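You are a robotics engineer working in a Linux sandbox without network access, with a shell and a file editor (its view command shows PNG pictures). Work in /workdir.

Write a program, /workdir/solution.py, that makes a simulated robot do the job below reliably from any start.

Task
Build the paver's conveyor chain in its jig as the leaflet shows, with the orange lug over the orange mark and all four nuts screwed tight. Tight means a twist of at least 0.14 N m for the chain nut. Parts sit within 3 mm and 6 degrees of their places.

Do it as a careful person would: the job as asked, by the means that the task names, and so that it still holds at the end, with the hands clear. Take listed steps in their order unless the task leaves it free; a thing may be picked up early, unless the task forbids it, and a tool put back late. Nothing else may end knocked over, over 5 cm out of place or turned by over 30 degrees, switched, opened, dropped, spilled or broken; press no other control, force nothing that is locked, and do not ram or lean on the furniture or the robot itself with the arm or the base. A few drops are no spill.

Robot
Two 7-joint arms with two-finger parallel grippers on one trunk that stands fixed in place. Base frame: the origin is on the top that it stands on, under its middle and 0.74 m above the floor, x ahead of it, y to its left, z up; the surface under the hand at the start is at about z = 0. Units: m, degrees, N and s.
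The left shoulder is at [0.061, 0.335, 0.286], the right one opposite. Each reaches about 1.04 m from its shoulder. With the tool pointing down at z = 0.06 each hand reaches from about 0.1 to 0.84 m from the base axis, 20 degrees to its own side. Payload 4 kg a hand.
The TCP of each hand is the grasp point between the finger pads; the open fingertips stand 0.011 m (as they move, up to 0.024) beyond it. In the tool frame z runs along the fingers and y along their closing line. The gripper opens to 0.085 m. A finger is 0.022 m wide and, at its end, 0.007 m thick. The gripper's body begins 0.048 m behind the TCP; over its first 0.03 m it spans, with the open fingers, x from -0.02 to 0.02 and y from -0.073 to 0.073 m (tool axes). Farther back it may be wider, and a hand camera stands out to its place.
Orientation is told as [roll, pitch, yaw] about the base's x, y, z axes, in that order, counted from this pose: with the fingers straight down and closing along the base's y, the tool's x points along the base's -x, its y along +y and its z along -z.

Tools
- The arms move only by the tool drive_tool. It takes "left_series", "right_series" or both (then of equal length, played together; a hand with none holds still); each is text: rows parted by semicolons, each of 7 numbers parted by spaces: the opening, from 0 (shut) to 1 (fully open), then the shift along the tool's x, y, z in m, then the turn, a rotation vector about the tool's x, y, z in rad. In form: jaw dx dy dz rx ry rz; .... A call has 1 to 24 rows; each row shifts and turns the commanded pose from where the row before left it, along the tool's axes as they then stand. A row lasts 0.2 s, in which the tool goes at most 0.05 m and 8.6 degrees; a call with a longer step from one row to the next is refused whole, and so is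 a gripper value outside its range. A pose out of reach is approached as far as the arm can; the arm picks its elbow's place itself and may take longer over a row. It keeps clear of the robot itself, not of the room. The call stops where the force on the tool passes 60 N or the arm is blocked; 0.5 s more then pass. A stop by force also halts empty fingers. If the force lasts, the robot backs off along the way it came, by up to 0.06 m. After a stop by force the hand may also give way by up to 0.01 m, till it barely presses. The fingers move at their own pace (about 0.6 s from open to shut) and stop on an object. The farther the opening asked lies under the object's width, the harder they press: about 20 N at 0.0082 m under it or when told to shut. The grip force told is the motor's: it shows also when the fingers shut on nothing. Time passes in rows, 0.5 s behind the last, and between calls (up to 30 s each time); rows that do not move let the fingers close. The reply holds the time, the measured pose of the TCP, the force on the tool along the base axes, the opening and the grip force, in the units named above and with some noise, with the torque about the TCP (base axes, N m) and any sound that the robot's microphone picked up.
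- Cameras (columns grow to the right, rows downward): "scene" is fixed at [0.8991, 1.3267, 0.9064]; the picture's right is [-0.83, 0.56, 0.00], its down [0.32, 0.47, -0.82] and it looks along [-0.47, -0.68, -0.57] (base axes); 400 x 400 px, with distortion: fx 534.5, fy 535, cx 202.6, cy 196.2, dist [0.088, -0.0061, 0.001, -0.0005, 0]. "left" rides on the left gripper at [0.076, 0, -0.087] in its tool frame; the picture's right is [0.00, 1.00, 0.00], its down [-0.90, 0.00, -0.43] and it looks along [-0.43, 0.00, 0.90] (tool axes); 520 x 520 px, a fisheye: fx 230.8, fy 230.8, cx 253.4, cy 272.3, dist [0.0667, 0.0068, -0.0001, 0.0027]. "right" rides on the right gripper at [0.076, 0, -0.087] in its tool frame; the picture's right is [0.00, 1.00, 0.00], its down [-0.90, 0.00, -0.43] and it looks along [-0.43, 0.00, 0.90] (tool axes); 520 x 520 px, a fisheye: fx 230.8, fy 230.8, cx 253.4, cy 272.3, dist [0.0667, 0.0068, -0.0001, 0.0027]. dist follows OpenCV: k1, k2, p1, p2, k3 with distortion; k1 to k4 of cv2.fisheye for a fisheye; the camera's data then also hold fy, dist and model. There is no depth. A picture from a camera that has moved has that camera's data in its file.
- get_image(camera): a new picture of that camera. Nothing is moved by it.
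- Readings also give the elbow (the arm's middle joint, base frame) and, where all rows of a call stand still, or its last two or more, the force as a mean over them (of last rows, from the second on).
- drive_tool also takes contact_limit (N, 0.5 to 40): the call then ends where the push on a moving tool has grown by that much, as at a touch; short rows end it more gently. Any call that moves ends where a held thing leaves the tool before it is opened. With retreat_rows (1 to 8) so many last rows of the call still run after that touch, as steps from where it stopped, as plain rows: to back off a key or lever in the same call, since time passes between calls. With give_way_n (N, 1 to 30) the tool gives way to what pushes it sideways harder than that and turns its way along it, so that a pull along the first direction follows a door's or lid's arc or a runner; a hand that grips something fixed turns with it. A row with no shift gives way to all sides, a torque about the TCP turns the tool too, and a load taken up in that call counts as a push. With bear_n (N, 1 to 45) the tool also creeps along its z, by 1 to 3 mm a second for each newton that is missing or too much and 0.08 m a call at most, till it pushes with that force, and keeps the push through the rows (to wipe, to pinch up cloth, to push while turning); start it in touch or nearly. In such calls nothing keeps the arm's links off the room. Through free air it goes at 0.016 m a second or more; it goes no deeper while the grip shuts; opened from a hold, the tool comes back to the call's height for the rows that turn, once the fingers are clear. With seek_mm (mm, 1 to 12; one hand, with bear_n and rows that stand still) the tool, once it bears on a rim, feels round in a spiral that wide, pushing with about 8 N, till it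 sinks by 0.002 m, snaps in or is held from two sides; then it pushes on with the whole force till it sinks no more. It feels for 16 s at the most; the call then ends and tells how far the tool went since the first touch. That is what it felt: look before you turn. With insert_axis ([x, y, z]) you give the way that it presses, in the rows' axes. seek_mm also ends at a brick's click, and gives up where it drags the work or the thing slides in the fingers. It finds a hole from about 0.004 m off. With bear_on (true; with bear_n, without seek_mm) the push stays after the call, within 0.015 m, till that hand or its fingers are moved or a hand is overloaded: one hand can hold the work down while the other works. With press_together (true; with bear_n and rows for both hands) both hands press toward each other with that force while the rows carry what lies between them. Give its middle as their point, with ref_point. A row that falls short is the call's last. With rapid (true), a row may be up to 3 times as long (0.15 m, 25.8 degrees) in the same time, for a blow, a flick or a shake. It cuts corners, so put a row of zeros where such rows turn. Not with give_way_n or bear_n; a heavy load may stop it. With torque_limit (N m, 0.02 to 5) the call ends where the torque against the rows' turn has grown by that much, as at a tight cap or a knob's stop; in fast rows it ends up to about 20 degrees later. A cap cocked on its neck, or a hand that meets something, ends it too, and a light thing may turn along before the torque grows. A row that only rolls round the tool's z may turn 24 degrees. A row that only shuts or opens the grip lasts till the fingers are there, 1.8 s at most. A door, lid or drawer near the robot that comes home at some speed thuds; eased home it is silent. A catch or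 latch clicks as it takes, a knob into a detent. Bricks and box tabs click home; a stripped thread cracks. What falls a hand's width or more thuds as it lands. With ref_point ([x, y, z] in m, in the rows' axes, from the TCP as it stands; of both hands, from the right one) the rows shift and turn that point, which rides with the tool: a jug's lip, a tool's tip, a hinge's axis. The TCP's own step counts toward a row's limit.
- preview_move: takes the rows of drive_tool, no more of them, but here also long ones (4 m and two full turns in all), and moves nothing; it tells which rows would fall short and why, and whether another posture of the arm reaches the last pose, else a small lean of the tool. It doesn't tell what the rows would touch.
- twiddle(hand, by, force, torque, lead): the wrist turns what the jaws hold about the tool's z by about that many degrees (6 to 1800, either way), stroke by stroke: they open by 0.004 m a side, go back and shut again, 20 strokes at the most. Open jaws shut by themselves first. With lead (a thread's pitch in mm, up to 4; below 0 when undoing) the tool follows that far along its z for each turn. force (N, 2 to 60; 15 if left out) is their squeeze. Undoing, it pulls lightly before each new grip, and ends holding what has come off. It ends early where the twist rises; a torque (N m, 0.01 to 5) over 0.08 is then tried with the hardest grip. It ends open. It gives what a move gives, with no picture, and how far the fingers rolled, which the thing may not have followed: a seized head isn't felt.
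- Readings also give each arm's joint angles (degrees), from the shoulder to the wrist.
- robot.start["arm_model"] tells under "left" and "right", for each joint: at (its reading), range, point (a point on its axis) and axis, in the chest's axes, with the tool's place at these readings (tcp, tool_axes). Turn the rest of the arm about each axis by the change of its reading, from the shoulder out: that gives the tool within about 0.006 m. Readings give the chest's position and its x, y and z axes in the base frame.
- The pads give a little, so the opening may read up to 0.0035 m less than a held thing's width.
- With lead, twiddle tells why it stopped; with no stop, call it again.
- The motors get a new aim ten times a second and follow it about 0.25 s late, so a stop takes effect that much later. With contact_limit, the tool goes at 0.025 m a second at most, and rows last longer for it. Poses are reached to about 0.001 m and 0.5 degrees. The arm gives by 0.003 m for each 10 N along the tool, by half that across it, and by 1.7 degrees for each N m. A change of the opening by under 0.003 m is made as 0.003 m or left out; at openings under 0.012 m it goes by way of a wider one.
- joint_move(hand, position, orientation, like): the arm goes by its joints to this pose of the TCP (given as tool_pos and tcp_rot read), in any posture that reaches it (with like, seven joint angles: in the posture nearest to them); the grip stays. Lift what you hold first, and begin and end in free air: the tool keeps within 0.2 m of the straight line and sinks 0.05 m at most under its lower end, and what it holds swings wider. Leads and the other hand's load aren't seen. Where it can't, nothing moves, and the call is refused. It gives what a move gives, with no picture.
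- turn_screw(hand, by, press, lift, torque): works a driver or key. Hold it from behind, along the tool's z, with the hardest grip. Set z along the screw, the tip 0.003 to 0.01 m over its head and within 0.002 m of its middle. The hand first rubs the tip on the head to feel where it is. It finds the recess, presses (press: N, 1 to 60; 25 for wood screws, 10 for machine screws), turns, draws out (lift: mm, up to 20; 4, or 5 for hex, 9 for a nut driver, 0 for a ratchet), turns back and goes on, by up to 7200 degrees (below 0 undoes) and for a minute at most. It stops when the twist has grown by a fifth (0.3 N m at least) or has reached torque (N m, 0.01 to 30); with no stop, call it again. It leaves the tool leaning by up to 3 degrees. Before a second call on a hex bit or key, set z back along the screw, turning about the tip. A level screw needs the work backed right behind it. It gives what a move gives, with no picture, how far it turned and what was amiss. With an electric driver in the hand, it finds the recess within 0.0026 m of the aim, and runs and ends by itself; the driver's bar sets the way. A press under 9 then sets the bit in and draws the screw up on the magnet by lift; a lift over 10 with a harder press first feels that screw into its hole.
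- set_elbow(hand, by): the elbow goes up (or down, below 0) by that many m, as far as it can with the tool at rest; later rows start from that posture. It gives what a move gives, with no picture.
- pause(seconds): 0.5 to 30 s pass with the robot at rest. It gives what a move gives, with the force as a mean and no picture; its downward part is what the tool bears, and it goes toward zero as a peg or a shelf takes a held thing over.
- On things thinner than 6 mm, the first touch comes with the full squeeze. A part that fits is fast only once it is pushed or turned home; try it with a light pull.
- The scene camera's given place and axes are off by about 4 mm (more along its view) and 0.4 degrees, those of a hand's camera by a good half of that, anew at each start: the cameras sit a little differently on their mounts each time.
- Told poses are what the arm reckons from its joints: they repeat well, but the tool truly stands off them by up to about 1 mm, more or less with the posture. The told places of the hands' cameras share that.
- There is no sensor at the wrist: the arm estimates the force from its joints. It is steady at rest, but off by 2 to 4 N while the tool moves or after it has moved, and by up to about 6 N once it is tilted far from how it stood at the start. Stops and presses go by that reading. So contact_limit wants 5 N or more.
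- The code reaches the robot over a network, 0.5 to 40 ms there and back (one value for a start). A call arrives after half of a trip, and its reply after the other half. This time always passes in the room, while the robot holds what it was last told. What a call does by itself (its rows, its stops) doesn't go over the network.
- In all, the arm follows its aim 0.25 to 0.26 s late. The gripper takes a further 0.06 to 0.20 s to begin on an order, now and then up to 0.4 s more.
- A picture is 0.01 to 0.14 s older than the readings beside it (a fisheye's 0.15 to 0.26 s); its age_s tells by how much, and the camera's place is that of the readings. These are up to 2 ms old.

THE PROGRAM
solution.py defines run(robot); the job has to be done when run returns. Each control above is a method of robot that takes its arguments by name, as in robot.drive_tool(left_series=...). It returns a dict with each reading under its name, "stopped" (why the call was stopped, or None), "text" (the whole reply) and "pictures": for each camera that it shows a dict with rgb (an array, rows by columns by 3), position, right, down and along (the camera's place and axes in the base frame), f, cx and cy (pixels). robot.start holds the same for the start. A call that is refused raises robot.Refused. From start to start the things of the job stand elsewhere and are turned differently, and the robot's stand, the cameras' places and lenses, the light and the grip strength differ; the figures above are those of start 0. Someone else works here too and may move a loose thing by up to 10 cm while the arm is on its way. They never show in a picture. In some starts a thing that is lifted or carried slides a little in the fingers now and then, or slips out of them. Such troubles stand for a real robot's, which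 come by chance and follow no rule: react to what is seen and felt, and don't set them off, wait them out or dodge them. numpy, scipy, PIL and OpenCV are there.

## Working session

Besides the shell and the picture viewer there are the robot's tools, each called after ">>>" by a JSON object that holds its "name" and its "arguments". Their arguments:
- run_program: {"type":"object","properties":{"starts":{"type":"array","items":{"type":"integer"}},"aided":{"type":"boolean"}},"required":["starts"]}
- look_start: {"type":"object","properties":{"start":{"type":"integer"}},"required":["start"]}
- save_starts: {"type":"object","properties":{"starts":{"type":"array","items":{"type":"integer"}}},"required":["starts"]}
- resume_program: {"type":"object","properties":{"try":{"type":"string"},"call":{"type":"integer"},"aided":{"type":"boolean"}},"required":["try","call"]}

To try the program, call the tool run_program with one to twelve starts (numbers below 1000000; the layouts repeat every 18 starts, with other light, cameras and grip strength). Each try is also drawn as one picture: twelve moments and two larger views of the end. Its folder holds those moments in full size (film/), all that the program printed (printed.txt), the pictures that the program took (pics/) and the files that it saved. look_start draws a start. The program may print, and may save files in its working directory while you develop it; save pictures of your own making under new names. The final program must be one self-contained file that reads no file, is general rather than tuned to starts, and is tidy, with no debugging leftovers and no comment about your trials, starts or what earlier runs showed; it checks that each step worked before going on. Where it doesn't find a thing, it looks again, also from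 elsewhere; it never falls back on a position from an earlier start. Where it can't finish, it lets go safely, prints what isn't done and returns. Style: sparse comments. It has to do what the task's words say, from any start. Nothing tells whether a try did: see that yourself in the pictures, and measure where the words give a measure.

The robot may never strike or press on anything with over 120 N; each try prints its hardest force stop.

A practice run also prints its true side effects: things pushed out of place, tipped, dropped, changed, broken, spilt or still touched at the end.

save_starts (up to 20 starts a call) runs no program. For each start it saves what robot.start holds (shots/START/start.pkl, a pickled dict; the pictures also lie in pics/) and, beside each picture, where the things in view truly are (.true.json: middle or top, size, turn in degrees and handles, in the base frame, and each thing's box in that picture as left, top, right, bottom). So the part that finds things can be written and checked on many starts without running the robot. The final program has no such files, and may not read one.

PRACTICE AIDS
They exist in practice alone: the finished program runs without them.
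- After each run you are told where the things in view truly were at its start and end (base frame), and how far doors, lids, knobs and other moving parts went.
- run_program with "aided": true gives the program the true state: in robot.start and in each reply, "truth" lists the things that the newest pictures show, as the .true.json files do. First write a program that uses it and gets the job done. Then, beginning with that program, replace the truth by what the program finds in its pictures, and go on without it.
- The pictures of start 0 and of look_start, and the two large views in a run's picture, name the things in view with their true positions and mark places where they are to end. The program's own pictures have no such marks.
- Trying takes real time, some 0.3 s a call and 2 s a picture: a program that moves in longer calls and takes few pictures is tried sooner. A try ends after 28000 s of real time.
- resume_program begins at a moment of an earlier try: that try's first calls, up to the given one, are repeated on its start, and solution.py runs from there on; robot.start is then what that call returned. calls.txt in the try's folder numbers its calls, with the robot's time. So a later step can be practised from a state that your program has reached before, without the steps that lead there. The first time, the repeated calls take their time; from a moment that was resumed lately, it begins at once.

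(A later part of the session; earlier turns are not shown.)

```bash
cd /workdir && cat src/20_vision.py src/25_find.py
```

```text
# ---------------------------------------------------------------- seeing

class View:
    """One picture with its camera; a hand camera also knows where its own fingers are."""

    def __init__(self, picture, tool=None, opening=None, mount_error=np.zeros(6)):
        axes = np.array([picture["right"], picture["down"], picture["along"]], float).T
        self.told = Pose(picture["position"], turn(turn_vector(axes)))
        self.camera = self.told.nudged(mount_error)
        self.focal = np.array([picture["f"], picture.get("fy", picture["f"])], float)
        self.centre = np.array([picture["cx"], picture["cy"]], float)
        self.dist, self.fisheye = picture["dist"], picture.get("model") == "fisheye"
        self.tool = tool
        rgb = np.asarray(picture["rgb"], np.float32)
        self.size = np.array(rgb.shape[1::-1])
        self.frame, self.fingers = self.masks(rgb, opening)
        self.open = self.frame & (1 - cv2.dilate(self.fingers, np.ones((5, 5), np.uint8)))
        self.rgb = rgb / np.median(rgb[self.open > 0].mean(-1))
        red, green, blue = np.moveaxis(self.rgb, -1, 0)
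        self.tones = np.dstack([(red + green + blue) / 3, 0.8 * (red - blue), green - (red + blue) / 2])

    def masks(self, rgb, opening):
        frame, fingers = np.ones(rgb.shape[:2], np.uint8), np.zeros(rgb.shape[:2], np.uint8)
        if self.fisheye:
            lit = np.argwhere(cv2.blur(rgb.max(-1), (5, 5)) > 14)[:, ::-1]
            frame[:] = 0
            cv2.fillConvexPoly(frame, cv2.convexHull(lit.astype(np.int32)), 1)
        frame = cv2.erode(frame, np.ones((13, 13), np.uint8), borderValue=0)
        if self.tool is not None:
            for box in gripper_boxes(opening):
                grid = np.array(list(itertools.product(*[np.linspace(*span, 4) for span in box])))
                hull = cv2.convexHull(self.project(self.tool(grid)).astype(np.int32))
                cv2.fillConvexPoly(fingers, hull, 1)
        return frame, fingers

    def project(self, points):
        x, y, z = np.moveaxis(self.camera.local(points), -1, 0)
        k = self.dist
        if self.fisheye:
            radius = np.hypot(x, y) + 1e-12
            angle = np.minimum(np.arctan2(radius, z), 1.6)
            s = angle ** 2
            scale = angle * (1 + s * (k[0] + s * (k[1] + s * (k[2] + s * k[3])))) / radius
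        else:
            z = np.maximum(z, 1e-3)
            s = np.minimum((x ** 2 + y ** 2) / z ** 2, 1.0)
            scale = (1 + s * (k[0] + s * k[1])) / z
        return self.centre + self.focal * np.stack([x * scale, y * scale], -1)

    @staticmethod
    def pick(image, pixels, method=cv2.INTER_LINEAR):
        pixels = np.asarray(pixels, np.float32)
        flat = pixels if pixels.ndim == 3 else pixels[:, None]
        values = cv2.remap(image, flat[..., 0], flat[..., 1], method)
        return values if pixels.ndim == 3 else values[:, 0]

    def shows(self, points):
        pixels = self.project(points)
        shown = self.pick(self.frame, pixels, cv2.INTER_NEAREST) > 0
        if self.tool is not None:
            behind = self.tool.local(points)[..., 0] < 0.02
            shown &= ~(behind & (self.pick(self.fingers, pixels, cv2.INTER_NEAREST) > 0))
        return shown

    def quality(self, points):
        """Greater for points that are seen from near by and from above."""
        sight = self.camera.p - points
        return sight[..., 2] ** 2 / norm(sight) ** 5

    def colours(self, points):
        return self.pick(self.rgb, self.project(points))


def gripper_boxes(opening):
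    """Boxes in the tool frame that cover the gripper as its camera sees it."""
    tip, half = fingertip(opening), opening / 2
    finger = [((-0.012, 0.012), (half - 0.001, half + 0.009), (tip - 0.04, tip + 0.0015)),
              ((-0.012, 0.012), (half, half + 0.016), (tip - 0.04, tip - 0.015)),
              ((-0.018, 0.021), (half - 0.001, half + 0.034), (tip - 0.06, tip - 0.036)),
              ((-0.018, 0.021), (0.7 * half, 0.075), (-0.07, tip - 0.055)),
              ((-0.018, 0.024), (0.0, 0.08), (-0.11, -0.05))]
    return finger + [(x, (-y[1], -y[0]), z) for x, y, z in finger]


def arc(centre, radius, first, last, spacing):
    count = max(int(round(radius * (last - first) / spacing)), 0)
    angles = first + (np.arange(count) + 0.5) * (last - first) / max(count, 1)
    outward = np.column_stack([np.cos(angles), np.sin(angles)])
    return centre + radius * outward, outward


def rims(solid, spacing):
    """Points and outward normals round a solid's outline and its bores."""
    if len(solid.corners) == 1:
        pieces = [arc(solid.corners[0], solid.radius, 0, 2 * np.pi, spacing)]
    else:
        facing = np.arctan2(-solid.sides[:, 0], solid.sides[:, 1])
        pieces = []
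        for corner, side, before, angle in zip(solid.corners, solid.sides, np.roll(facing, 1), facing):
            pieces.append(arc(corner, solid.radius, before, before + (angle - before) % (2 * np.pi), spacing))
            count = max(int(norm(side) / spacing), 1)
            outward = np.tile([np.cos(angle), np.sin(angle)], (count, 1))
            along = (np.arange(count)[:, None] + 0.5) / count
            pieces.append((corner + along * side + solid.radius * outward, outward))
    for x, y, r in solid.bores:
        points, outward = arc((x, y), r, 0, 2 * np.pi, spacing)
        pieces.append((points, -outward))
    return [np.vstack(column) for column in zip(*pieces)]


def contours(solid, eye, spacing):
    """A solid's edges and flanks from an eye: points, directions, points just outside."""
    def lifted(flat, z):
        return np.column_stack([flat, np.broadcast_to(z, len(flat))])

    flat, outward = rims(solid, spacing)
    along = lifted(outward[:, ::-1] * (-1, 1), 0)
    if solid.z0 == solid.z1:
        return [(lifted(flat, solid.z0), along, lifted(flat, solid.z0 + 0.001))]
    bevel = solid.chamfer / 2
    pieces = [(lifted(flat - bevel * outward, z), along, lifted(flat + 3e-4 * outward, z + inward))
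              for z, inward in ((solid.z1 - bevel, -3e-4), (solid.z0, 3e-4))]
    if len(solid.corners) == 1:
        sight = eye[:2] - solid.corners[0]
        if norm(sight) > 2 * solid.radius:
            spread = np.arccos(solid.radius / norm(sight))
            heights = np.arange(solid.z0 + 0.003, solid.z1 - 0.002, 1.5 * spacing)
            for angle in np.arctan2(sight[1], sight[0]) + np.array([-spread, spread]):
                outward = np.tile([np.cos(angle), np.sin(angle)], (len(heights), 1))
                flat = solid.corners[0] + solid.radius * outward
                pieces.append((lifted(flat, heights), np.tile(UP, (len(heights), 1)),
                               lifted(flat + 3e-4 * outward, heights)))
    return pieces


def unhidden(points, eye, bodies):
    sight = (eye - points) / norm(eye - points)[:, None]
    steps = np.concatenate([[0, 0.001, 0.002, 0.004], np.arange(0.007, 0.13, 0.004)])
    rays = points[:, None] + steps[:, None] * sight[:, None]
    low, high = rays.min((0, 1)), rays.max((0, 1))
    clear = np.ones(len(points), bool)
    for body in bodies:
        if norm(body.pose.p - np.clip(body.pose.p, low, high)) > body.extent:
            continue
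        samples = body.pose.local(rays)
        for solid in body.solids:
            near = ((samples > solid.low) & (samples < solid.high)).all(-1)
            if near.any():
                clear[np.nonzero(near)[0][solid.distance(samples[near]) < -1e-4]] = False
    return clear


def visible_edges(view, body, others=(), spacing=0.002, near=None):
    """The body's edge points that the view can show, and their directions, in the body's frame."""
    eye = body.pose.local(view.camera.p)
    pieces = [piece for solid in body.solids for piece in contours(solid, eye, spacing)]
    points, along, outside = (np.vstack(column) for column in zip(*pieces))
    seen = view.shows(body.pose(points))
    if near is not None:
        seen &= norm(body.pose(points)[:, :2] - near[:2]) < 0.14
    if seen.any():
        seen[seen] = unhidden(body.pose(outside[seen]), view.camera.p, [body, *others])
    return points[seen], along[seen]


def edge_strength(view, pixels, normals, offsets):
    """Contrast across the normals at each offset (px) along them."""
    def tones(shift):
        return view.pick(view.tones, pixels[:, None] + (offsets + shift)[:, None] * normals[:, None])
    before, after = tones(-0.8), tones(0.8)
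    return norm(after - before) / (0.5 + (before[..., 0] + after[..., 0]) / 4)


def across(view, points, along):
    pixels = view.project(points)
    tangent = view.project(points + 1e-4 * along) - pixels
    return pixels, tangent[..., ::-1] * (-1, 1) / (norm(tangent)[..., None] + 1e-9)


def match_edges(view, points, along, window):
    """For each edge point: the offset (px) of a picture edge, its weight, and px per m of shift."""
    pixels, normals = across(view, points, along)
    offsets = np.arange(-window - 0.5, window + 0.6, 0.5)
    strength = edge_strength(view, pixels, normals, offsets)
    left, middle, right = strength[:, :-2], strength[:, 1:-1], strength[:, 2:]
    merit = np.sqrt(middle) * np.exp(-0.5 * (offsets[1:-1] / window) ** 2)
    merit = merit * ((middle >= left) & (middle > right))
    best = np.arange(len(points)), merit.argmax(1)
    bend = np.minimum(left[best] - 2 * middle[best] + right[best], -1e-6)
    offset = offsets[best[1] + 1] + np.clip(0.25 * (left[best] - right[best]) / bend, -0.25, 0.25)
    weight = np.clip((middle[best] - 0.04) / 0.12, 0, 1) * (merit[best] > 0)
    slopes = [((view.project(points + 1e-4 * axis) - pixels) * normals).sum(-1) for axis in np.eye(3)]
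    return offset, weight, np.column_stack(slopes) / 1e-4


def leverage(pose, points, slopes):
    """How each edge offset changes with a nudge of the pose that carries the points."""
    slopes = slopes @ pose.R
    return np.hstack([slopes, np.cross(pose.local(points), slopes)])


def robust_step(jacobian, offsets, weights, scale, spread, so_far):
    """Least squares that discounts outliers and keeps so_far + step within about the spread."""
    step, prior = np.zeros(len(spread)), 1 / np.asarray(spread, float) ** 2
    for softness in (3, 1.5, 1, 1):
        w = weights / (1 + ((offsets - jacobian @ step) / (softness * scale)) ** 2) ** 2
        step = np.linalg.solve(jacobian.T @ (w[:, None] * jacobian) + np.diag(prior),
                               jacobian.T @ (w * offsets) - prior * so_far)
    return step


def fit(views, body, freedom, others=(), riders=(), axes=np.eye(3), windows=(4, 2.5, 1.5, 1.5), near=None):
    """Moves a body onto the picture edges; returns its pose and the share of its edges found.

    freedom holds the spread allowed for shifts along and turns about the axes. The others
    only hide edges; the riders move with the body. With near, only edges round that point count.
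    """
    pose, so_far = body.pose, np.zeros(6)
    spread = np.maximum(freedom, 1e-7)
    for index, window in enumerate(windows):
        if index == 0 or (index == len(windows) - 2 and not riders):
            group = [Body(body.solids, pose), *riders]
            edges = []
            for view, member in itertools.product(views, group):
                hiding = [other for other in (*group, *others) if other is not member]
                points, along = visible_edges(view, member, hiding, near=near)
                if len(points) > 8:
                    edges.append((view, pose.local(member.pose(points)), along @ member.pose.R.T @ pose.R))
            if not edges:
                return pose, 0.0
        found = [(pose(points), *match_edges(view, pose(points), along @ pose.R.T, window))
                 for view, points, along in edges]
        points, offsets, weights, slopes = (np.concatenate(column) for column in zip(*found))
        jacobian = leverage(Pose(pose.p, axes), points, slopes)
        step = robust_step(jacobian, offsets, weights, 0.5 * window, spread, so_far)
        pose, so_far = Pose(pose.p + axes @ step[:3], turn(axes @ step[3:]) @ pose.R), so_far + step
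    return pose, float(np.mean(weights * (np.abs(offsets - jacobian @ step) < 1.0)))


def calibrate(views, body):
    """Finds the camera's mounting error and the body's place on the bench from several views."""
    pose, mount, moved = body.pose, np.zeros(6), np.zeros(6)
    spread = [0.01] * 3 + [0.02] * 3 + [0.05, 0.05, 1e-7, 1e-7, 1e-7, 0.1]
    for window in (10, 8, 5, 3, 2, 1.5, 1.5):
        found = []
        for view in views:
            points, along = visible_edges(view, Body(body.solids, pose), spacing=0.004)
            offsets, weights, slopes = match_edges(view, pose(points), along @ pose.R.T, window)
            jacobian = [-leverage(view.camera, pose(points), slopes), leverage(pose, pose(points), slopes)]
            found.append((np.hstack(jacobian), offsets, weights))
        jacobian, offsets, weights = (np.concatenate(column) for column in zip(*found))
        step = robust_step(jacobian, offsets, weights, 0.5 * window, spread, np.append(mount, moved))
        mount, moved, pose = mount + step[:6], moved + step[6:], pose.nudged(step[6:])
        for view in views:
            view.camera = view.told.nudged(mount)
    return mount, pose, float(np.mean(weights * (np.abs(offsets) < 1.0)))


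# ---------------------------------------------------------------- finding things

class Chart:
    """A grid over the bench on which pictures are laid flat; rows run along y, columns along x."""

    def __init__(self, low, high, cell):
        self.low, self.cell = np.array(low[:2], float), cell
        self.blocks = np.ceil((np.array(high[:2]) - self.low) / cell / 8).astype(int)

    def place(self, column, row):
        return self.low + self.cell * np.stack([column, row], -1)

    def enlarged(self, coarse):
        return cv2.resize(coarse.astype(np.float32), None, fx=8, fy=8)

    def lay(self, view, image, z):
        """The image as it falls on the plane at height z, and how well each place is seen."""
        flat = self.place(*np.meshgrid(*[np.arange(count) * 8 + 3.5 for count in self.blocks]))
        points = np.dstack([flat, np.full(flat.shape[:2], z)])
        pixels = self.enlarged(view.project(points))
        quality = self.enlarged(view.quality(points)) * View.pick(view.open, pixels, cv2.INTER_NEAREST)
        return View.pick(image, pixels), quality

    def blend(self, views, z, measure):
        total, weight = 0, 1e-6
        for view in views:
            values, quality = measure(view, z)
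            total, weight = total + values * quality[..., None], weight + quality[..., None]
        return total / weight

    def tint(self, views, z, test):
        """The share of the views in which each place passes a colour test."""
        def passes(view, z):
            rgb, quality = self.lay(view, view.rgb, z)
            return test(rgb)[..., None], np.sign(quality)
        return self.blend(views, z, passes)[..., 0].astype(np.float32)

    def grain(self, views, z):
        """Edge directions as (cos, sin) of twice their angle, shorter where the edge is faint."""
        def directions(view, z):
            tones, quality = self.lay(view, view.tones, z)
            gx, gy = (cv2.Sobel(tones, -1, dx, 1 - dx, scale=1.25e-4 / self.cell) for dx in (1, 0))
            xx, yy, xy = (gx * gx).sum(-1), (gy * gy).sum(-1), (gx * gy).sum(-1)
            power = xx + yy + (0.025 + 0.015 * tones[..., 0]) ** 2
            return np.dstack([xx - yy, 2 * xy]) / power[..., None], quality
        return self.blend(views, z, directions)

    def outline_score(self, grain, points, normals):
        half = int(np.abs(points).max() / self.cell) + 3
        kernel = np.zeros((2 * half + 1, 2 * half + 1, 2), np.float32)
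        columns, rows = np.round(points / self.cell).astype(int).T + half
        nx, ny = normals.T
        np.add.at(kernel, (rows, columns), np.column_stack([nx * nx - ny * ny, 2 * nx * ny]) / len(points))
        return sum(cv2.filter2D(grain[..., k], -1, kernel[..., k], borderType=cv2.BORDER_CONSTANT)
                   for k in (0, 1))


def blue(rgb):
    return (rgb[..., 2] > 1.45 * rgb[..., 0]) & (rgb[..., 2] > 0.25)


def orange(rgb):
    return (rgb[..., 0] > 1.45 * rgb[..., 1]) & (rgb[..., 0] > 1.8 * rgb[..., 2]) & (rgb[..., 0] > 0.6)


def brass(rgb):
    return (rgb[..., 2] < 0.8 * rgb[..., 0]) & ~orange(rgb)


def grey(rgb):
    return rgb[..., 2] > 0.75 * rgb[..., 0]


def white(rgb):
    return (rgb.min(-1) > 1.15) & (rgb.max(-1) < 1.3 * rgb.min(-1))


def find_by_colour(views, zones, least, centre, radius, yaws):
    """The level pose round a centre in which zones (solid, colour test, weight) match best, or None."""
    chart = Chart(centre[:2] - radius - 0.26, centre[:2] + radius + 0.26, 0.004)
    tints = {test: chart.tint(views, solid.z1, test) for solid, test, _ in zones}
    offsets = np.dstack([*np.meshgrid(*[np.arange(-64, 65) * chart.cell] * 2), np.zeros((129, 129))])
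    near = norm(chart.place(*np.meshgrid(*[np.arange(8 * count) for count in chart.blocks])) - centre[:2]) < radius
    found = None
    for yaw in yaws:
        kernels = dict.fromkeys(tints, 0)
        for solid, test, weight in zones:
            inside = solid.distance(level(0, 0, -solid.z1, yaw).local(offsets)) <= 0
            kernels[test] = kernels[test] + weight * inside / inside.sum()
        score = sum(cv2.filter2D(tints[test], -1, kernels[test], borderType=cv2.BORDER_CONSTANT)
                    for test in tints)
        _, top, _, (column, row) = cv2.minMaxLoc(score * near)
        if top > least:
            least, found = top, level(*chart.place(column, row), 0, yaw)
    return found


def find_jig(views):
    zones = [(JIG[0], blue, 2.5), (block(-0.235, 0.235, -0.075, 0.075, 0, BASE_TOP), blue, -2.5),
             (block(0.028, 0.1, 0.027, 0.05, 0, BASE_TOP), orange, 0.3)]
    return find_by_colour(views, zones, 0.35, np.array([0.35, 0]), 0.55, range(0, 360, 3))


def find_leaflet(views, jig):
    """The stand of the leaflet that leans behind the jig, or None."""
    zones = [(block(-0.21, 0.21, -0.03, 0, 0, 0), white, 2), (block(-0.24, 0.24, -0.03, 0.03, 0, 0), white, -2.3),
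             (block(-0.21, 0.21, -0.12, 0, 0, 0), white, 0.5)]
    foot = find_by_colour(views, zones, 0.3, jig((0, -0.18, 0)), 0.14, jig.yaw + np.arange(-20, 21, 2))
    if foot is None:
        return None
    page = Body([PAGE], foot @ Pose(R=about("x", -60)))
    pose, support = fit(views, page, (0.02, 0.02, 0, 0, 0, 0.05), windows=(10, 8, 5, 3, 2, 2))
    return Body(LEAFLET, pose @ Pose(R=about("x", 90))) if support > 0.4 else None


class Part(Body):
    def __init__(self, kind, pose, score=0.0):
        super().__init__(SHAPES[kind], pose)
        self.kind, self.score = kind, score

    def balls(self):
        """Points round the part's edges, in its own frame."""
        return np.array([(x, y, z, 0.0) for solid in self.solids for x, y in rims(solid, 0.012)[0]
                         for z in (solid.z0, solid.z1)])

    def footprint(self):
        """Balls through the part's middle that reach down to the bench."""
        along = (0,) if self.kind in ("roller", "nut") else (-0.04, -0.02, 0, 0.02, 0.04)
        spots = self.pose([(x, 0, 0) for x in along])[:, :2]
        return np.array([(x, y, z, 0.014 if self.kind == "roller" else 0.009) for x, y in spots for z in (0.003, 0.016)])


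@functools.cache
def features(kind):
    """A shape's edges from straight above, in groups of height, points and normals."""
    groups = {}
    for solid in SHAPES[kind]:
        flat, outward = rims(solid, 0.001)
        beside = np.column_stack([flat + 3e-4 * outward, np.full(len(flat), solid.z1 - 3e-4)])
        seen = unhidden(beside, 10 * UP, [Body(SHAPES[kind])])
        in_bore = Solid(solid.corners, solid.radius, -1, 1).distance(beside) < 0
        for bore in (False, True):
            rows = np.hstack([flat - solid.chamfer / 2 * outward, outward])[seen & (in_bore == bore)]
            if len(rows) and not (bore and kind == "bushed link" and solid.z0 == 0):
                groups.setdefault((solid.z1, bore), []).append(rows)
    return [(z, *np.hsplit(np.vstack(rows), 2)) for (z, _), rows in groups.items()]


LIKENESS = {"lug bar": 0.45, "bushed link": 0.3, "pin link": 0.28, "inner bar": 0.45, "outer bar": 0.28,
            "roller": 0.36, "nut": 0.42}


class Search:
    """Looks for parts that stand level in a piece of the bench."""

    def __init__(self, views, low, high):
        self.views, self.chart = views, Chart(low, high, 0.00125)
        self.grain = functools.cache(lambda z: cv2.GaussianBlur(self.chart.grain(views, z), (3, 3), 0.6))
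        self.seeds = functools.cache(self.seeds)

    def seeds(self, kind, z):
        """Places where the outline of this kind may stand at height z."""
        top, points, normals = features(kind)[0]
        best, best_yaw = -1, 0
        for yaw in range(0, SYMMETRY[kind], 20 if kind == "nut" else 6):
            R = about("z", yaw)[:2, :2]
            score = self.chart.outline_score(self.grain(round(z + top, 4)), points @ R.T, normals @ R.T)
            best_yaw, best = np.where(score > best, yaw, best_yaw), np.maximum(score, best)
        peaks = np.argwhere((best > 0.25) & (best == cv2.dilate(best, np.ones((11, 11)))))
        return [level(*self.chart.place(column, row), z, best_yaw[row, column])
                for row, column in sorted(peaks, key=lambda at: -best[tuple(at)])[:40]]

    def likeness(self, kind, pose):
        scores = []
        for top, points, normals in features(kind):
            cells = (points @ pose.R[:2, :2].T + pose.p[:2] - self.chart.low) / self.chart.cell
            nx, ny = pose.R[:2, :2] @ normals.T
            cos, sin = View.pick(self.grain(round(pose.p[2] + top, 4)), cells).T
            scores.append(np.mean(cos * (nx * nx - ny * ny) + sin * 2 * nx * ny))
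        return 0.5 * (np.mean(scores) + np.min(scores))

    def candidates(self, kind, z):
        found = []
        for seed in self.seeds(kind if kind in ("roller", "nut") else "outer bar", z):
            poses = [seed, seed @ level(0, 0, 0, 180)]
            for size in (1, 0.5):
                steps = size * np.diag([0.0015, 0.0015, 0, 0, 0, 0.04])[[0, 1, 5]]
                for step in steps:
                    pose = max(poses, key=lambda pose: self.likeness(kind, pose))
                    poses = [pose, pose.nudged(step), pose.nudged(-step)]
            found.append(max((Part(kind, pose, self.likeness(kind, pose)) for pose in poses),
                             key=lambda part: part.score))
        return found

    def parts(self, wanted, known):
        """Up to so many parts of each wanted kind that do not overlap the known bodies."""
        found = []
        for kind in LIKENESS:
            heights = (RACK_TOP, 0) if "bar" in kind else (0,)
            options = [part for z in heights if wanted.get(kind) for part in self.candidates(kind, z)]
            for part in sorted(options, key=lambda part: -part.score):
                enough = sum(other.kind == kind for other in found) >= wanted[kind]
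                if enough or part.score < LIKENESS[kind]:
                    break
                if clearance(part.footprint(), known + found) > -0.002 and coloured(self.views, part):
                    found.append(part)
        return found


def coloured(views, part):
    """Whether the part's top shows its kind's colour in the nearest views."""
    solid = part.solids[0]
    flat = [(x, y) for x in (-0.012, 0, 0.012) for y in (-0.012, 0, 0.012)]
    if part.kind in ("roller", "nut"):
        flat = arc((0, 0), solid.bores[0][2] + 0.002, 0, 2 * np.pi, 0.004)[0]
    points = part.pose([(x, y, solid.z1) for x, y in flat])
    views = [view for view in views if view.shows(points).mean() > 0.5]
    views = sorted(views, key=lambda view: -view.quality(part.pose.p))[:3]
    test = {"lug bar": orange, "nut": brass}.get(part.kind, grey)
    return any(test(view.colours(points[view.shows(points)]).mean(0)) for view in views)
```

```bash
cd /workdir && cat src/30_arm.py
```

```text
# ---------------------------------------------------------------- the robot

FULL_OPENING = 0.085
WRIST_TO_TCP = 0.3095
UPPER_ARM, FOREARM = 0.4208, 0.3144
CLEAR_HEIGHT = 0.09
ABOVE_PARTS = Body([block(-1.5, 1.5, -1.5, 1.5, -1, CLEAR_HEIGHT - 0.02)])
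HAND_BALLS = [
    (0, 0, -0.088, 0.038), (0, 0, -0.13, 0.04), (0, 0, -0.18, 0.04), (0, 0, -0.24, 0.042),
    (0, 0, -0.31, 0.05), (0.082, 0, -0.102, 0.022), (0.05, 0, -0.125, 0.018),
    (0.065, 0.02, -0.17, 0.028), (0.065, -0.02, -0.17, 0.028), (-0.055, 0, -0.115, 0.026)]
TRUNK = [
    rod((0, 0, 0), (0, 0, 0.09), 0.045), Body([block(-0.12, 0.08, -0.026, 0.026, 0.08, 0.11)]),
    rod((0, 0, 0.1), (-0.09, 0, 0.8), 0.022), rod((-0.11, 0, 0.83), (0.0, 0, 0.83), 0.055),
    rod((0.06, 0.33, 0), (0.06, 0.33, 0.33), 0.05), rod((0.06, -0.33, 0), (0.06, -0.33, 0.33), 0.05)]


def fingertip(opening):
    """How far the fingertips stand beyond the TCP."""
    return np.sqrt(0.057 ** 2 - (opening / 2 - 0.005) ** 2) - 0.0325


@functools.cache
def hand_balls(opening):
    tip, half = fingertip(opening), opening / 2
    finger = [(x, half + 0.0035, tip - 0.0035, 0.0035) for x in (-0.008, 0, 0.008)]
    finger += [(x, half + 0.005, tip - depth, 0.005) for x in (-0.006, 0.006) for depth in (0.012, 0.022)]
    finger += [(0, half + 0.01, tip - 0.036, 0.011), (0, half + 0.016, tip - 0.058, 0.017),
               (0, 0.04 + 0.16 * opening, -0.075, 0.02)]
    return np.array(finger + [(x, -y, z, r) for x, y, z, r in finger] + HAND_BALLS)


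class Linkage:
    """How an arm stands, elbow up, for a pose of the tool or a stack of them."""

    def __init__(self, start, name):
        model = start["arm_model"][name]
        points = Pose(start["chest position"], np.array(start["chest axes"]).T)(model["point"])
        self.shoulder = np.append(points[0, :2], points[1, 2])
        self.sense = np.sign(model["axis"][0][2])

    def joints(self, pose):
        wrist = pose.p - WRIST_TO_TCP * pose.R[..., 2]
        span = norm(wrist - self.shoulder)[..., None]
        along = (wrist - self.shoulder) / span
        upward = UP - along * along[..., 2:]
        foot = (span ** 2 + UPPER_ARM ** 2 - FOREARM ** 2) / (2 * span)
        rise = np.sqrt(np.maximum(UPPER_ARM ** 2 - foot ** 2, 0)) / norm(upward)[..., None]
        return self.shoulder + foot * along + rise * upward, wrist

    def spare(self, pose):
        """About how far the wrist is from where a joint reaches its limit."""
        elbow, wrist = self.joints(pose)
        span, out = norm(wrist - self.shoulder), norm((wrist - self.shoulder)[..., :2])
        bend = ((wrist - elbow) * pose.R[..., 2]).sum(-1) / FOREARM
        return np.min([span - 0.25, 0.725 - span, out - 0.15, 0.3 * (bend + 0.39)], axis=0)

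    def balls(self, pose):
        elbow, wrist = self.joints(pose)
        upper = [self.shoulder + t * (elbow - self.shoulder) for t in (0.5, 0.75, 1)]
        return sized(np.stack(upper + [elbow + t * (wrist - elbow) for t in (0.2, 0.4, 0.6, 0.8)], -2), 0.048)

    def polar(self, pose):
        """Wrist distance and heading, TCP height, and the tool's yaw and lean from that heading."""
        _, y, z = np.moveaxis(pose.R, -1, 0)
        out = (pose.p - WRIST_TO_TCP * z - self.shoulder)[..., :2]
        outward = out / norm(out)[..., None]
        leftward = outward[..., ::-1] * (-1, 1)
        heading = np.degrees(np.arctan2(out[..., 1], out[..., 0]))
        closing = y + y[..., 2:] / (1 - z[..., 2:]) * (z - UP)
        yaw = np.degrees(np.arctan2(-closing[..., 0], closing[..., 1])) - heading
        lean = z[..., :2] / np.sinc(np.arccos(np.clip(-z[..., 2:], -1, 1)) / np.pi)
        return np.stack([norm(out), heading, pose.p[..., 2], yaw % 360,
                         (lean * leftward).sum(-1), -(lean * outward).sum(-1)], -1)

    def from_polar(self, distance, heading, z, yaw, side=0.0, inward=0.0):
        facing = about("z", heading)
        R = facing @ turn((side, inward, 0)) @ pointing_down(yaw)
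        p = self.shoulder + distance * facing[:, 0] + WRIST_TO_TCP * R[:, 2]
        return Pose((p[0], p[1], z), R)


def subdivide(pose_at, start):
    """Poses along pose_at(0..1) that lie no more than a row apart."""
    count = 1
    while True:
        poses = [start] + [pose_at(k / count) for k in range(1, count + 1)]
        worst = max(max(norm(b.p - a.p) / 0.047, norm((a.R - b.R).ravel()) / 0.202)
                    for a, b in zip(poses, poses[1:]))
        if worst <= 1:
            return poses[1:]
        count = max(count + 1, int(count * worst))


def straight(start, goal):
    spin = turn_vector(start.R.T @ goal.R)
    return subdivide(lambda t: Pose(start.p + t * (goal.p - start.p), start.R @ turn(t * spin)), start)


def detours(start, goal):
    """Ways between two polar poses as lists of keys, the shorter ones first."""
    def length(keys):
        return norm(np.diff(keys, axis=0) * (1, 0.008, 1, 0.006, 0.3, 0.3)).sum()

    chance = np.random.default_rng(0)
    ways = [[start, goal]]
    for _ in range(400):
        a, b = (key + np.eye(6)[2] * max(chance.uniform(-0.15, 0.3), 0) for key in (start, goal))
        vias = [a + t * (b - a) for t in np.sort(chance.uniform(-0.3, 1.3, chance.integers(3)).clip(0, 1))]
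        for via in vias:
            free = [chance.uniform(0.26, 0.6), via[1] + chance.normal(0, 15), chance.uniform(0.12, 0.55),
                    chance.uniform(40, 320), 0, 0]
            via[:] = np.where(chance.random(6) < 0.55, free, via)
        ways.append([start, a, *vias, b, goal])
    return sorted({round(length(keys), 2): keys for keys in ways[::-1]}.values(), key=length)


class Hand:
    def __init__(self, robot, name):
        self.robot, self.name = robot, name
        self.linkage = Linkage(robot.start, name)
        self.opening = FULL_OPENING
        self.mount_error = np.zeros(6)
        self.load = np.zeros((0, 4))
        self.shunned = []
        self.read(robot.start, lost=True)

    def read(self, reply, lost=False):
        """Takes the readings; the commanded pose is estimated afresh when it is lost."""
        def value(key):
            return np.array(reply[f"{self.name}_{key}"], float)
        R = Rotation.from_euler("xyz", value("tcp_rot"), degrees=True).as_matrix() @ TOOL_DOWN
        self.pose = Pose(value("tool_pos"), R)
        self.width, self.elbow, self.roll = float(value("grip_width")), value("elbow"), value("joint angles")[6]
        if lost:
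            self.aim, self.agreed = self.pose, 1

    def rows(self, poses):
        rows = []
        for a, b in zip([self.aim] + poses, poses):
            step = [self.opening / FULL_OPENING, *a.local(b.p), *turn_vector(a.R.T @ b.R)]
            rows.append(" ".join(f"{value:.6f}" for value in step))
        return {f"{self.name}_series": "; ".join(rows)}

    def drive(self, poses, **options):
        """Runs through the poses; returns why it was stopped, if it was."""
        for first in range(0, len(poses), 24):
            batch = poses[first:first + 24]
            reply = self.robot.drive_tool(**self.rows(batch), **options)
            self.read(reply)
            miss = self.pose.p - batch[-1].p
            twist = turn_vector(batch[-1].R.T @ self.pose.R)
            if reply["stopped"] or norm(miss) > 0.006 or norm(twist) > 0.04:
                self.read(reply, lost=True)
                return reply["stopped"] or "it fell short"
            self.aim = batch[-1]
        self.agreed = min(self.agreed + 1, 12)
        self.aim = Pose(self.aim.p + miss / self.agreed, self.aim.R @ turn(twist / self.agreed))
        return None

    def lower(self, goal, rims=(), limit=12):
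        """Goes over the goal and down to it by feel, slowly at the end and at the rims' heights above it."""
        top = max(self.aim.p[2] - goal.p[2], 1e-4)
        poses = straight(self.aim, goal.shifted(top * UP))
        if len(poses) > 1 or norm(poses[0].p - self.aim.p) > 0.01:
            why, poses = self.drive(poses), []
            if why:
                return why
        while top > 0:
            ahead = max([rim for rim in rims if rim - 0.004 < top] + [0])
            top = max(top - np.clip(top - ahead - 0.003, 0.0017, 0.04), 0)
            poses.append(goal.shifted(top * UP))
        return self.drive(poses, contact_limit=limit)

    def hover(self, pose):
        """The pose straight above in which the hand and its load clear the tops of the parts."""
        return pose.shifted(max(CLEAR_HEIGHT - lowest(self.shape(pose)), 0) * UP)

    def rise(self):
        goal = self.hover(self.aim)
        return self.drive(straight(self.aim, goal)) if goal.p[2] > self.aim.p[2] + 0.004 else None

    def jaws(self, opening):
        self.opening = min(opening, FULL_OPENING)
        self.read(self.robot.drive_tool(**self.rows([self.aim])))

    def shape(self, pose):
        return carried(pose, np.vstack([hand_balls(self.opening), self.load]))

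    def bodies(self):
        wrist = self.linkage.joints(self.pose)[1]
        return [rod(self.linkage.shoulder, self.elbow, 0.055), rod(self.elbow, wrist, 0.05),
                rod(wrist - 0.05 * self.pose.R[:, 2], self.pose((0, 0, 0.02)), 0.075)]

    def routes(self, goal, room, robot):
        """Ways round the shoulder to the goal that keep clear of the room and the rest of the robot."""
        def margins(poses):
            return np.concatenate([gaps(self.shape(poses), room + robot), gaps(self.linkage.balls(poses), room),
                                   self.linkage.spare(poses)[:, None] + 0.012], -1).min(0)

        start = self.linkage.polar(self.aim)
        by_joint = 180 + self.linkage.sense * self.roll
        start[3] = by_joint + wrap(start[3] - by_joint)
        need = np.minimum(margins(stack([self.aim, goal])) - 0.002, 0.012)
        for keys in detours(start, self.linkage.polar(goal)):
            route = [self.aim]
            for one, two in zip(keys, keys[1:]):
                if norm(two - one) > 1e-6:
                    route += subdivide(lambda t: self.linkage.from_polar(*(one + t * (two - one))), route[-1])
            if (margins(stack(route)) > need).all():
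                yield route[1:] or [goal]

    def travel(self, goal, room, robot, then=()):
        """Goes to the goal if there is a way there, and on from there through the further poses."""
        room = [*room, ABOVE_PARTS]
        body = np.vstack([self.shape(goal), self.linkage.balls(goal)])
        if self.linkage.spare(goal) < -0.005 or clearance(body, room) < 0:
            return False
        for route in itertools.islice(self.routes(goal, room, robot), 25):
            every = -(-len(route) // (24 - len(then)))
            verdict = self.robot.preview_move(**self.rows([*route[::-every][::-1], *then]))["text"]
            if "no clear posture" in verdict:
                break
            if "fall short" not in verdict:
                why = self.drive(route)
                if why:
                    raise Trouble(f"the {self.name} arm was stopped on its way: {why}")
                if self.linkage.joints(self.pose)[0][2] - self.elbow[2] > 0.012:
                    self.read(self.robot.set_elbow(hand=self.name, by=0.3))
                return True
        return False
```

```bash
cd /workdir && cat src/40_plan.py src/50_job.py
```

```text
# ---------------------------------------------------------------- planning grasps

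class Grip(NamedTuple):
    """Where on a part the pads close, in the part's frame; yaw 0 closes along its y."""
    point: tuple
    yaw: float
    width: float
    low: float
    high: float
    firm: bool = True

    @property
    def opening(self):
        return min(self.width + 0.014, FULL_OPENING)

    def tool(self, pitch):
        """The tool's pose in the part's frame, with the fingertips no lower than low."""
        R = pointing_down(self.yaw, pitch)
        pad = np.array([(x, 0, fingertip(self.width) - depth) for x in np.linspace(-0.011, 0.011, 12)
                        for depth in np.arange(0, 0.035, 0.001)]) @ R.T
        z = self.low - pad[:, 2].min()
        return Pose((*(self.point - pad[pad[:, 2] + z < self.high, :2].mean(0)), z), R)


BY_EDGES = Grip((0, 0), 0, 0.036, 0.0015, PLATE)
GRIPS = {
    "pin link": [Grip((0, 0), 90, 0.076, 0.028, 0.064),
                 *[Grip(HOLES[0], yaw, 0.012, 0.03, 0.064, False) for yaw in (90, 270)]],
    "bushed link": [BY_EDGES, *[Grip(HOLES[0], yaw, 0.02, 0.012, 0.038, False) for yaw in (90, 270)]],
    "roller": [Grip((0, 0), 0, 0.032, 0.005, 0.025)],
    "inner bar": [BY_EDGES],
    "outer bar": [BY_EDGES],
    "lug bar": [*[Grip((0, 0.011), yaw, 0.058, 0.0015, PLATE) for yaw in (0, 180)],
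                *[Grip((x, 0), yaw, 0.036, 0.0015, PLATE, False) for x in (-0.036, 0.036) for yaw in (0, 180)]],
    "nut": [Grip((0, 0), 0, 0.019, 0.002, 0.011)],
}
PITCHES = (0, 10, -10, 20, -20, 30, -30)
CLEAR_HEIGHT = 0.09


class Plan(NamedTuple):
    cost: float
    hand: Hand
    part: Part
    grip: Grip
    pitch: float
    source: Pose
    target: Pose
    staging: bool


def alike(kind, pose, any_yaw=False):
    """The poses in which a part would look the same."""
    step = 15 if any_yaw or kind == "roller" else SYMMETRY[kind]
    return [pose @ level(0, 0, 0, yaw) for yaw in range(0, 360, step)]


def station_cost(hand, pose, tool, grip, bodies):
    """How awkward it is to take or leave a part in this pose from above; None if impossible."""
    low = pose @ tool
    high = low.shifted(max(CLEAR_HEIGHT - pose.p[2], 0.03) * UP)
    distance, _, _, yaw, *_ = hand.linkage.polar(low)
    joints = [hand.linkage.upright(end) for end in (low, high)] if 14 < yaw < 346 else [None]
    if any(q is None for q in joints):
        return None
    heights = 0.003 + np.array([0, 0.01, 0.025, 0.05, 0.08])
    balls = [carried(low.shifted(z * UP), hand_balls(grip.opening)) for z in heights]
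    found = gaps(np.vstack(balls + [hand.linkage.balls(q) for q in joints]), bodies)
    if found.min() < 0.0025:
        return None
    strain = max(0.265 - distance, distance - 0.69, 0) * 30 + max(abs(yaw - 180) - 140, 0) / 50
    return strain + (np.maximum(1 - found / 0.015, 0) ** 2).sum(), yaw


def plans(hands, part, targets, at_source, at_target, staging=False):
    """The best way to bring the part to one of the targets for each hand, grip and pitch."""
    for pitch in PITCHES if staging or part.kind != "nut" else (0,):
        for hand, grip in itertools.product(hands, GRIPS[part.kind]):
            if not (grip.firm or staging):
                continue
            tool = grip.tool(pitch)
            picks = [(station_cost(hand, pose, tool, grip, at_source), pose)
                     for pose in alike(part.kind, part.pose)]
            picks = [pick for pick in picks if pick[0]]
            places = [(station_cost(hand, pose, tool, grip, at_target + [Part(part.kind, pose)]), pose)
                      for pose in targets if picks]
            options = [Plan(a[0] + b[0] + abs(a[1] - b[1]) / 600 + abs(pitch) / 40 + (not grip.firm),
                            hand, part, grip, pitch, source, target, staging)
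                       for a, source in picks for b, target in places if b]
            yield pitch, min(options, key=lambda plan: plan.cost, default=None)


def best_plan(offers, cost=lambda plan: plan.cost):
    best = None
    for pitch, plan in offers:
        if best and cost(best) < abs(pitch) / 40:
            break
        if plan and (not best or cost(plan) < cost(best)):
            best = plan
    return best

# ---------------------------------------------------------------- the job

PARKED = {"left": (0.36, 70, 0.3, 150), "right": (0.26, -10, 0.5, 300)}
SURVEY = {
    "left": [(0.27, -25, 90), (0.26, -72, 110), (0.48, -62, 150), (0.43, -18, 180), (0.54, 8, 180),
             (0.47, 33, 180), (0.27, 40, 120)],
    "right": [(0.44, 80, 90), (0.27, 66, 140), (0.27, 45, 180)]}
ON_BENCH = (0.004, 0.004, 0, 0, 0, 0.1)


class Job:
    def __init__(self, robot):
        self.robot = robot
        self.hands = [Hand(robot, "right"), Hand(robot, "left")]
        self.busy = list(self.hands)
        self.jig = self.rack = None
        self.fixed = list(TRUNK)
        self.loose, self.mounted = [], []
        self.plan = self.held = self.last_seen = None

    # ---- getting about

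    def obstacles(self, but=None):
        return self.fixed + [part for part in self.loose + self.mounted if part is not but]

    def go(self, hand, goal, but=None):
        """Parks the other hand and brings this one to the goal; False if there is no way."""
        other, = (each for each in self.hands if each is not hand)
        if other in self.busy:
            self.park(other)
        if hand not in self.busy:
            self.busy.append(hand)
        return self.cross(hand, goal, but)

    def cross(self, hand, goal, but=None):
        other, = (each for each in self.hands if each is not hand)
        bodies = self.obstacles(but) + other.bodies() + [BENCH]
        if not hand.travel(goal, bodies, min(hand.aim.p[2], goal.p[2])):
            return False
        if abs(hand.q[2]) > 0.6:
            hand.read(self.robot.set_elbow(hand=hand.name, by=0.3))
        return True

    def park(self, hand):
        if not self.cross(hand, hand.linkage.from_polar(np.array([*PARKED[hand.name], 0, 0]))):
            raise Trouble(f"the {hand.name} arm finds no way to its rest")
        self.busy.remove(hand)

    def look(self, hand):
        hand.read(self.robot.drive_tool(**hand.rows([hand.aim])))
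        picture = self.robot.get_image(camera=hand.name)["pictures"][hand.name]
        return View(picture, hand.pose, hand.width, hand.mount_error)

    def tour(self, hand, poses):
        return [self.look(hand) for pose in poses if self.go(hand, pose)]

    # ---- learning the bench

    def learn_bench(self):
        pictures = self.robot.start["pictures"]
        views = [View(pictures["scene"])] + [View(pictures[h.name], h.pose, h.width) for h in self.hands]
        rough = find_jig(views)
        if rough is None:
            raise Trouble("the jig is not to be seen")
        self.fixed = TRUNK + [Body([block(-1, 1, -1, -0.125, 0, 0.28), block(-1, 1, -1, -0.39, 0, 0.43)], rough)]
        views = []
        for hand in self.hands:
            around = self.tour(hand, self.over_jig(hand, rough))
            rough = find_jig(around) or rough
            hand.mount_error, self.jig, support = calibrate(around, Body(JIG, rough))
            if support < 0.5:
                raise Trouble("the jig does not look as it should")
            self.furnish(find_leaflet(around, self.jig))
            views += around + self.tour(hand, self.over_bench(hand))
        self.search(views)
        self.furnish_rack()
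        self.last_seen = self.jig.p

    def over_jig(self, hand, jig):
        poses = []
        for u, yaw in ((0.05, 65), (0.05, 155), (-0.07, 245), (-0.07, 335)):
            pose = Pose(jig((u, 0, 0.12)), pointing_down(jig.yaw + yaw))
            relative = hand.linkage.polar(pose)[3]
            poses.append(Pose(pose.p, about("z", np.clip(relative, 20, 340) - relative) @ pose.R))
        return sorted(poses, key=lambda pose: -hand.linkage.polar(pose)[3])

    def over_bench(self, hand):
        return [hand.linkage.from_polar(np.array([distance, heading, 0.22, yaw, 0, 0]))
                for distance, heading, yaw in SURVEY[hand.name]]

    def furnish(self, leaflet):
        if leaflet is not None:
            self.fixed = TRUNK + [Body(JIG, self.jig), leaflet, Body([block(-1, 1, -1, -0.39, 0, 0.43)], self.jig)]

    def furnish_rack(self):
        bars = np.array([part.pose.p for part in self.loose if part.pose.p[2] > RACK_TOP / 2])
        if len(bars):
            u, v, _ = self.jig.local(bars).T
            self.rack = Body([block(u.min() - 0.045, u.max() + 0.045, np.median(v) - 0.034,
                                    np.median(v) + 0.034, 0, RACK_TOP)], self.jig)
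            self.fixed.append(self.rack)

    def missing(self):
        return {kind: count - sum(part.kind == kind for part in self.loose + self.mounted)
                for kind, count in COUNTS.items()}

    def search(self, views):
        if not views:
            return
        eyes = np.array([view.camera.p for view in views])
        reach = 0.05 + 0.7 * eyes[:, 2].max()
        known = [body for body in self.obstacles() if body is not self.rack]
        self.loose += Search(views, eyes.min(0) - reach, eyes.max(0) + reach).parts(self.missing(), known)

    def review(self, view, focus):
        """Measures the loose parts round a point afresh, and looks for any that have gone."""
        for part in list(self.loose):
            if norm(part.pose.p - focus) > 0.13:
                continue
            others = [other for other in self.loose + self.mounted if other is not part]
            if len(visible_edges(view, part, others)[0]) < 0.4 * len(features(part.kind)[0][1]):
                continue
            pose, support = fit([view], part, ON_BENCH, others, windows=(6, 3, 1.5, 1.5))
            if support > 0.35:
                part.pose = pose
            else:
                self.loose.remove(part)
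        if any(self.missing().values()):
            self.search([view])

    def hunt(self, point):
        """Looks for missing parts round a point, then over the whole bench."""
        hand = self.busy[0] if self.busy else self.hands[1]
        distance, heading, *_ = hand.linkage.polar(Pose(point, TOOL_DOWN))
        near = [hand.linkage.from_polar(np.array([np.clip(distance, 0.27, 0.62), heading, 0.17, yaw, 0, 0]))
                for yaw in (70, 180, 290)]
        if hand.linkage.polar(hand.aim)[3] > 180:
            near.reverse()
        views = []
        for pose in near:
            if any(self.missing().values()):
                views += self.tour(hand, [pose])
                self.search(views)
        for hand in self.hands[::-1]:
            if any(self.missing().values()):
                self.search(self.tour(hand, self.over_bench(hand)))

    # ---- taking a part

    def choose(self, kind, seat):
        """The best plan for a part of this kind: to its seat if possible, else to a better spot."""
        def cost(plan):
            return plan.cost + 0.5 * (plan.hand not in self.busy)

        targets = alike(kind, seat, any_yaw=kind == "nut")
        parts = [part for part in self.loose if part.kind == kind]
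        options = [best_plan(plans(self.hands, part, targets, self.obstacles(), self.obstacles(part)), cost)
                   for part in parts]
        if any(options):
            return min(filter(None, options), key=cost)
        for part in parts:
            for spot in self.free_spots(part.pose.p):
                plan = best_plan(plans(self.hands, part, alike(kind, spot, any_yaw=True), self.obstacles(),
                                       self.obstacles(part), staging=True), cost)
                if plan is None:
                    continue
                moved, others = Part(kind, plan.target), self.obstacles(part)
                if best_plan(plans(self.hands, moved, targets, others + [moved], others)):
                    return plan
        raise Trouble(f"no {kind} is within reach" if parts else f"no {kind} is to be seen")

    def free_spots(self, near):
        spots = [self.jig @ level(u, v) for u in np.arange(-0.3, 0.31, 0.05) for v in np.arange(-0.15, 0.16, 0.05)]
        free = [level(*spot.p[:2]) for spot in spots
                if clearance(np.array([[*spot.p[:2], 0.01, 0.07]]), self.obstacles()) > 0]
        return sorted(free, key=lambda spot: norm(spot.p - near))[::2][:6]

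    def fetch(self, plan):
        hand, part, grip = plan.hand, plan.part, plan.grip
        tool, variant = grip.tool(plan.pitch), part.pose.inverse() @ plan.source
        above = (plan.source @ tool).shifted((CLEAR_HEIGHT - part.pose.p[2]) * UP)
        hand.opening, self.last_seen = grip.opening, part.pose.p
        if not self.go(hand, above):
            raise Trouble(f"there is no way to the {part.kind}")
        self.review(self.look(hand), part.pose.p)
        source = part.pose @ variant
        if part not in self.loose or norm(source.p - plan.source.p) > 0.008:
            raise Trouble(f"the {part.kind} has moved")
        if not station_cost(hand, source, tool, grip, self.obstacles()):
            raise Trouble(f"something is in the way of the {part.kind}")
        self.loose.remove(part)
        self.attempt(hand.lower(source @ tool, limit=10), f"reaching for the {part.kind}")
        hand.jaws(0)
        self.plan, self.held = plan, hand.pose.inverse() @ source
        self.held.p[1] = tool.inverse().p[1]
        hand.load = carried(self.held, part.balls())
        self.check_grip()
        lifted = hand.aim.shifted(0.01 * UP)
        self.attempt(hand.drive([lifted] + straight(lifted, above)), f"lifting the {part.kind}")

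    @staticmethod
    def attempt(why, what):
        if why:
            raise Trouble(f"{what} was stopped: {why}")

    def holding(self):
        plan = self.plan
        return plan is not None and plan.hand.opening == 0 and abs(plan.hand.width - plan.grip.width) < 0.004

    def check_grip(self):
        if not self.holding():
            raise Trouble(f"the {self.plan.part.kind} is not in the fingers")

    def release(self):
        hand, self.plan, grip = self.plan.hand, None, self.plan.grip
        hand.jaws(grip.opening)
        hand.load = hand.load[:0]
        self.clear(hand)

    def clear(self, hand):
        """Raises the hand, with its load, over the tops of the parts."""
        balls = hand.shape(hand.aim)
        hand.rise(hand.aim.p[2] + CLEAR_HEIGHT - (balls[:, 2] - balls[:, 3]).min())

    def put_down(self):
        plan, hand = self.plan, self.plan.hand
        goal = plan.target @ self.held.inverse()
        if not self.go(hand, goal.shifted(CLEAR_HEIGHT * UP)):
            raise Trouble("there is no way to a free spot")
        self.look(hand)
        hand.lower(goal, limit=8)
        self.release()
        plan.part.pose = plan.target
        self.loose.append(plan.part)

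    # ---- fitting a part

    def sight(self):
        """Carries the part to where the camera sees both it and its place."""
        hand, target = self.plan.hand, self.plan.target
        hover = target.shifted((CLEAR_HEIGHT - target.p[2]) * UP) @ self.held.inverse()
        for offset in ((0.045, 0.03), (0.045, -0.03), (0.02, 0.04), (0.02, -0.04), (0, 0.05), (0, -0.05), (0, 0)):
            if self.go(hand, hover.shifted(hover.heading @ (*offset, 0))):
                return self.look(hand)
        raise Trouble("there is no way to the jig")

    def measure_held(self, view):
        self.check_grip()
        part = self.plan.part
        part.pose = view.tool @ self.held
        spin = 0 if part.kind == "roller" else 0.1 if part.kind in ("pin link", "nut") else 0.02
        part.pose, support = fit([view], part, (0.003, 0.001, 0.0005, 0.005, 0.02, spin), axes=view.tool.heading,
                                 windows=(8, 4, 2, 1.5, 1.5))
        if support < 0.3:
            raise Trouble(f"the {part.kind} is not seen in the fingers")
        self.held = view.tool.inverse() @ part.pose

    def measure_chain(self, view, focus, held=()):
        """Brings the jig and the parts on it into line with the picture."""
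        jig = Body(JIG, self.jig)
        pose, support = fit([view], jig, (0.003, 0.003, 0.002, 0, 0, 0.005), [*held, *self.loose],
                            self.mounted, near=focus)
        if support < 0.3:
            raise Trouble("the jig is not where it was")
        shift, self.jig = pose @ self.jig.inverse(), pose
        for part in self.mounted:
            part.pose = shift @ part.pose
        for part in self.mounted:
            if norm((part.pose.p - focus)[:2]) < 0.1:
                others = [Body(DECK, pose), *held, *[other for other in self.mounted if other is not part]]
                spin = 0 if part.kind == "roller" else 0.003
                found, support = fit([view], part, (2e-4, 2e-4, 0, 0, 0, spin), others, windows=(2.5, 1.5, 1.5))
                if support > 0.3:
                    part.pose = found

    def seat(self, kind, u, z):
        """Where the part belongs, going by the pins and bushes as they stand."""
        nominal = self.jig @ level(u * PITCH, 0, z)
        if kind == "pin link":
            return nominal
        carrier = "bushed link" if kind in ("roller", "inner bar") else "pin link"
        pegs = [part.pose((*hole, 0)) for part in self.mounted if part.kind == carrier for hole in HOLES]
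        pegs = np.array(pegs + [self.jig((*post.corners[0], 0)) for post in POSTS if carrier == "pin link"])
        holes = nominal([(0, 0, 0)] if kind in ("roller", "nut") else [(*hole, 0) for hole in HOLES])
        mates = np.array([pegs[norm((pegs - hole)[:, :2]).argmin()] for hole in holes])
        along = mates[-1] - mates[0] if len(mates) > 1 else nominal.R[:, 0]
        return level(*mates.mean(0)[:2], nominal.p[2], np.degrees(np.arctan2(along[1], along[0])))

    def mount(self, kind, u, z):
        plan, hand, part = self.plan, self.plan.hand, self.plan.part
        variant = level(0, 0, 0, wrap(plan.target.yaw - self.seat(kind, u, z).yaw))
        view = self.sight()
        self.measure_held(view)
        self.measure_chain(view, plan.target.p, [part])
        target = self.seat(kind, u, z) @ variant
        if kind in ("roller", "nut"):
            target = level(*target.p, part.pose.yaw)
        goal = target @ self.held.inverse()
        if kind == "nut":
            self.screw(hand, goal)
        else:
            self.attempt(hand.lower(goal, [rim - z for rim in RIMS[kind]]), f"fitting the {kind}")
        self.release()
        part.pose = target
        view = self.look(hand)
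        self.measure_chain(view, target.p, [part])
        target = level(*self.seat(kind, u, z).p, target.yaw)
        others = [Body(DECK, self.jig), *self.mounted]
        part.pose, support = fit([view], Part(kind, target), (0.002, 0.002, 0.002, 0.02, 0.02, 0.03), others)
        self.verdict = (target.inverse() @ part.pose, support)
        part.pose = fit([view], Part(kind, target), (0.002, 0.002, 0, 0, 0, 0.03), others)[0]
        self.mounted.append(part)

    def screw(self, hand, goal):
        hand.lower(goal.shifted(0.006 * UP), [0.008, 0.004], limit=6)
        self.check_grip()
        for _ in range(6):
            reply = self.robot.twiddle(hand=hand.name, by=1800, torque=0.25, lead=1.75)
            hand.read(reply, lost=True)
            if reply["stopped"]:
                break

    # ---- the whole job

    def recover(self):
        """Gets the hands clear after trouble, and finds whatever is no longer accounted for."""
        for hand in self.busy:
            if self.plan is not None and hand is self.plan.hand:
                self.last_seen = hand.pose.p
                if not self.holding():
                    self.release()
            self.clear(hand)
        if self.plan is None and any(self.missing().values()):
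            self.hunt(self.last_seen)

    def step(self, kind, u, z):
        for _ in range(8):
            try:
                if self.plan is None:
                    self.fetch(self.choose(kind, self.seat(kind, u, z)))
                if not self.plan.staging:
                    return self.mount(kind, u, z)
                self.put_down()
            except Trouble as trouble:
                print(f"Trying again: {trouble}.")
                self.recover()
        raise Trouble(f"the {kind} could not be fitted")


def run(robot):
    job = Job(robot)
    try:
        job.learn_bench()
        for step in RECIPE:
            job.step(*step)
    except Trouble as trouble:
        print("not done:", trouble)
```

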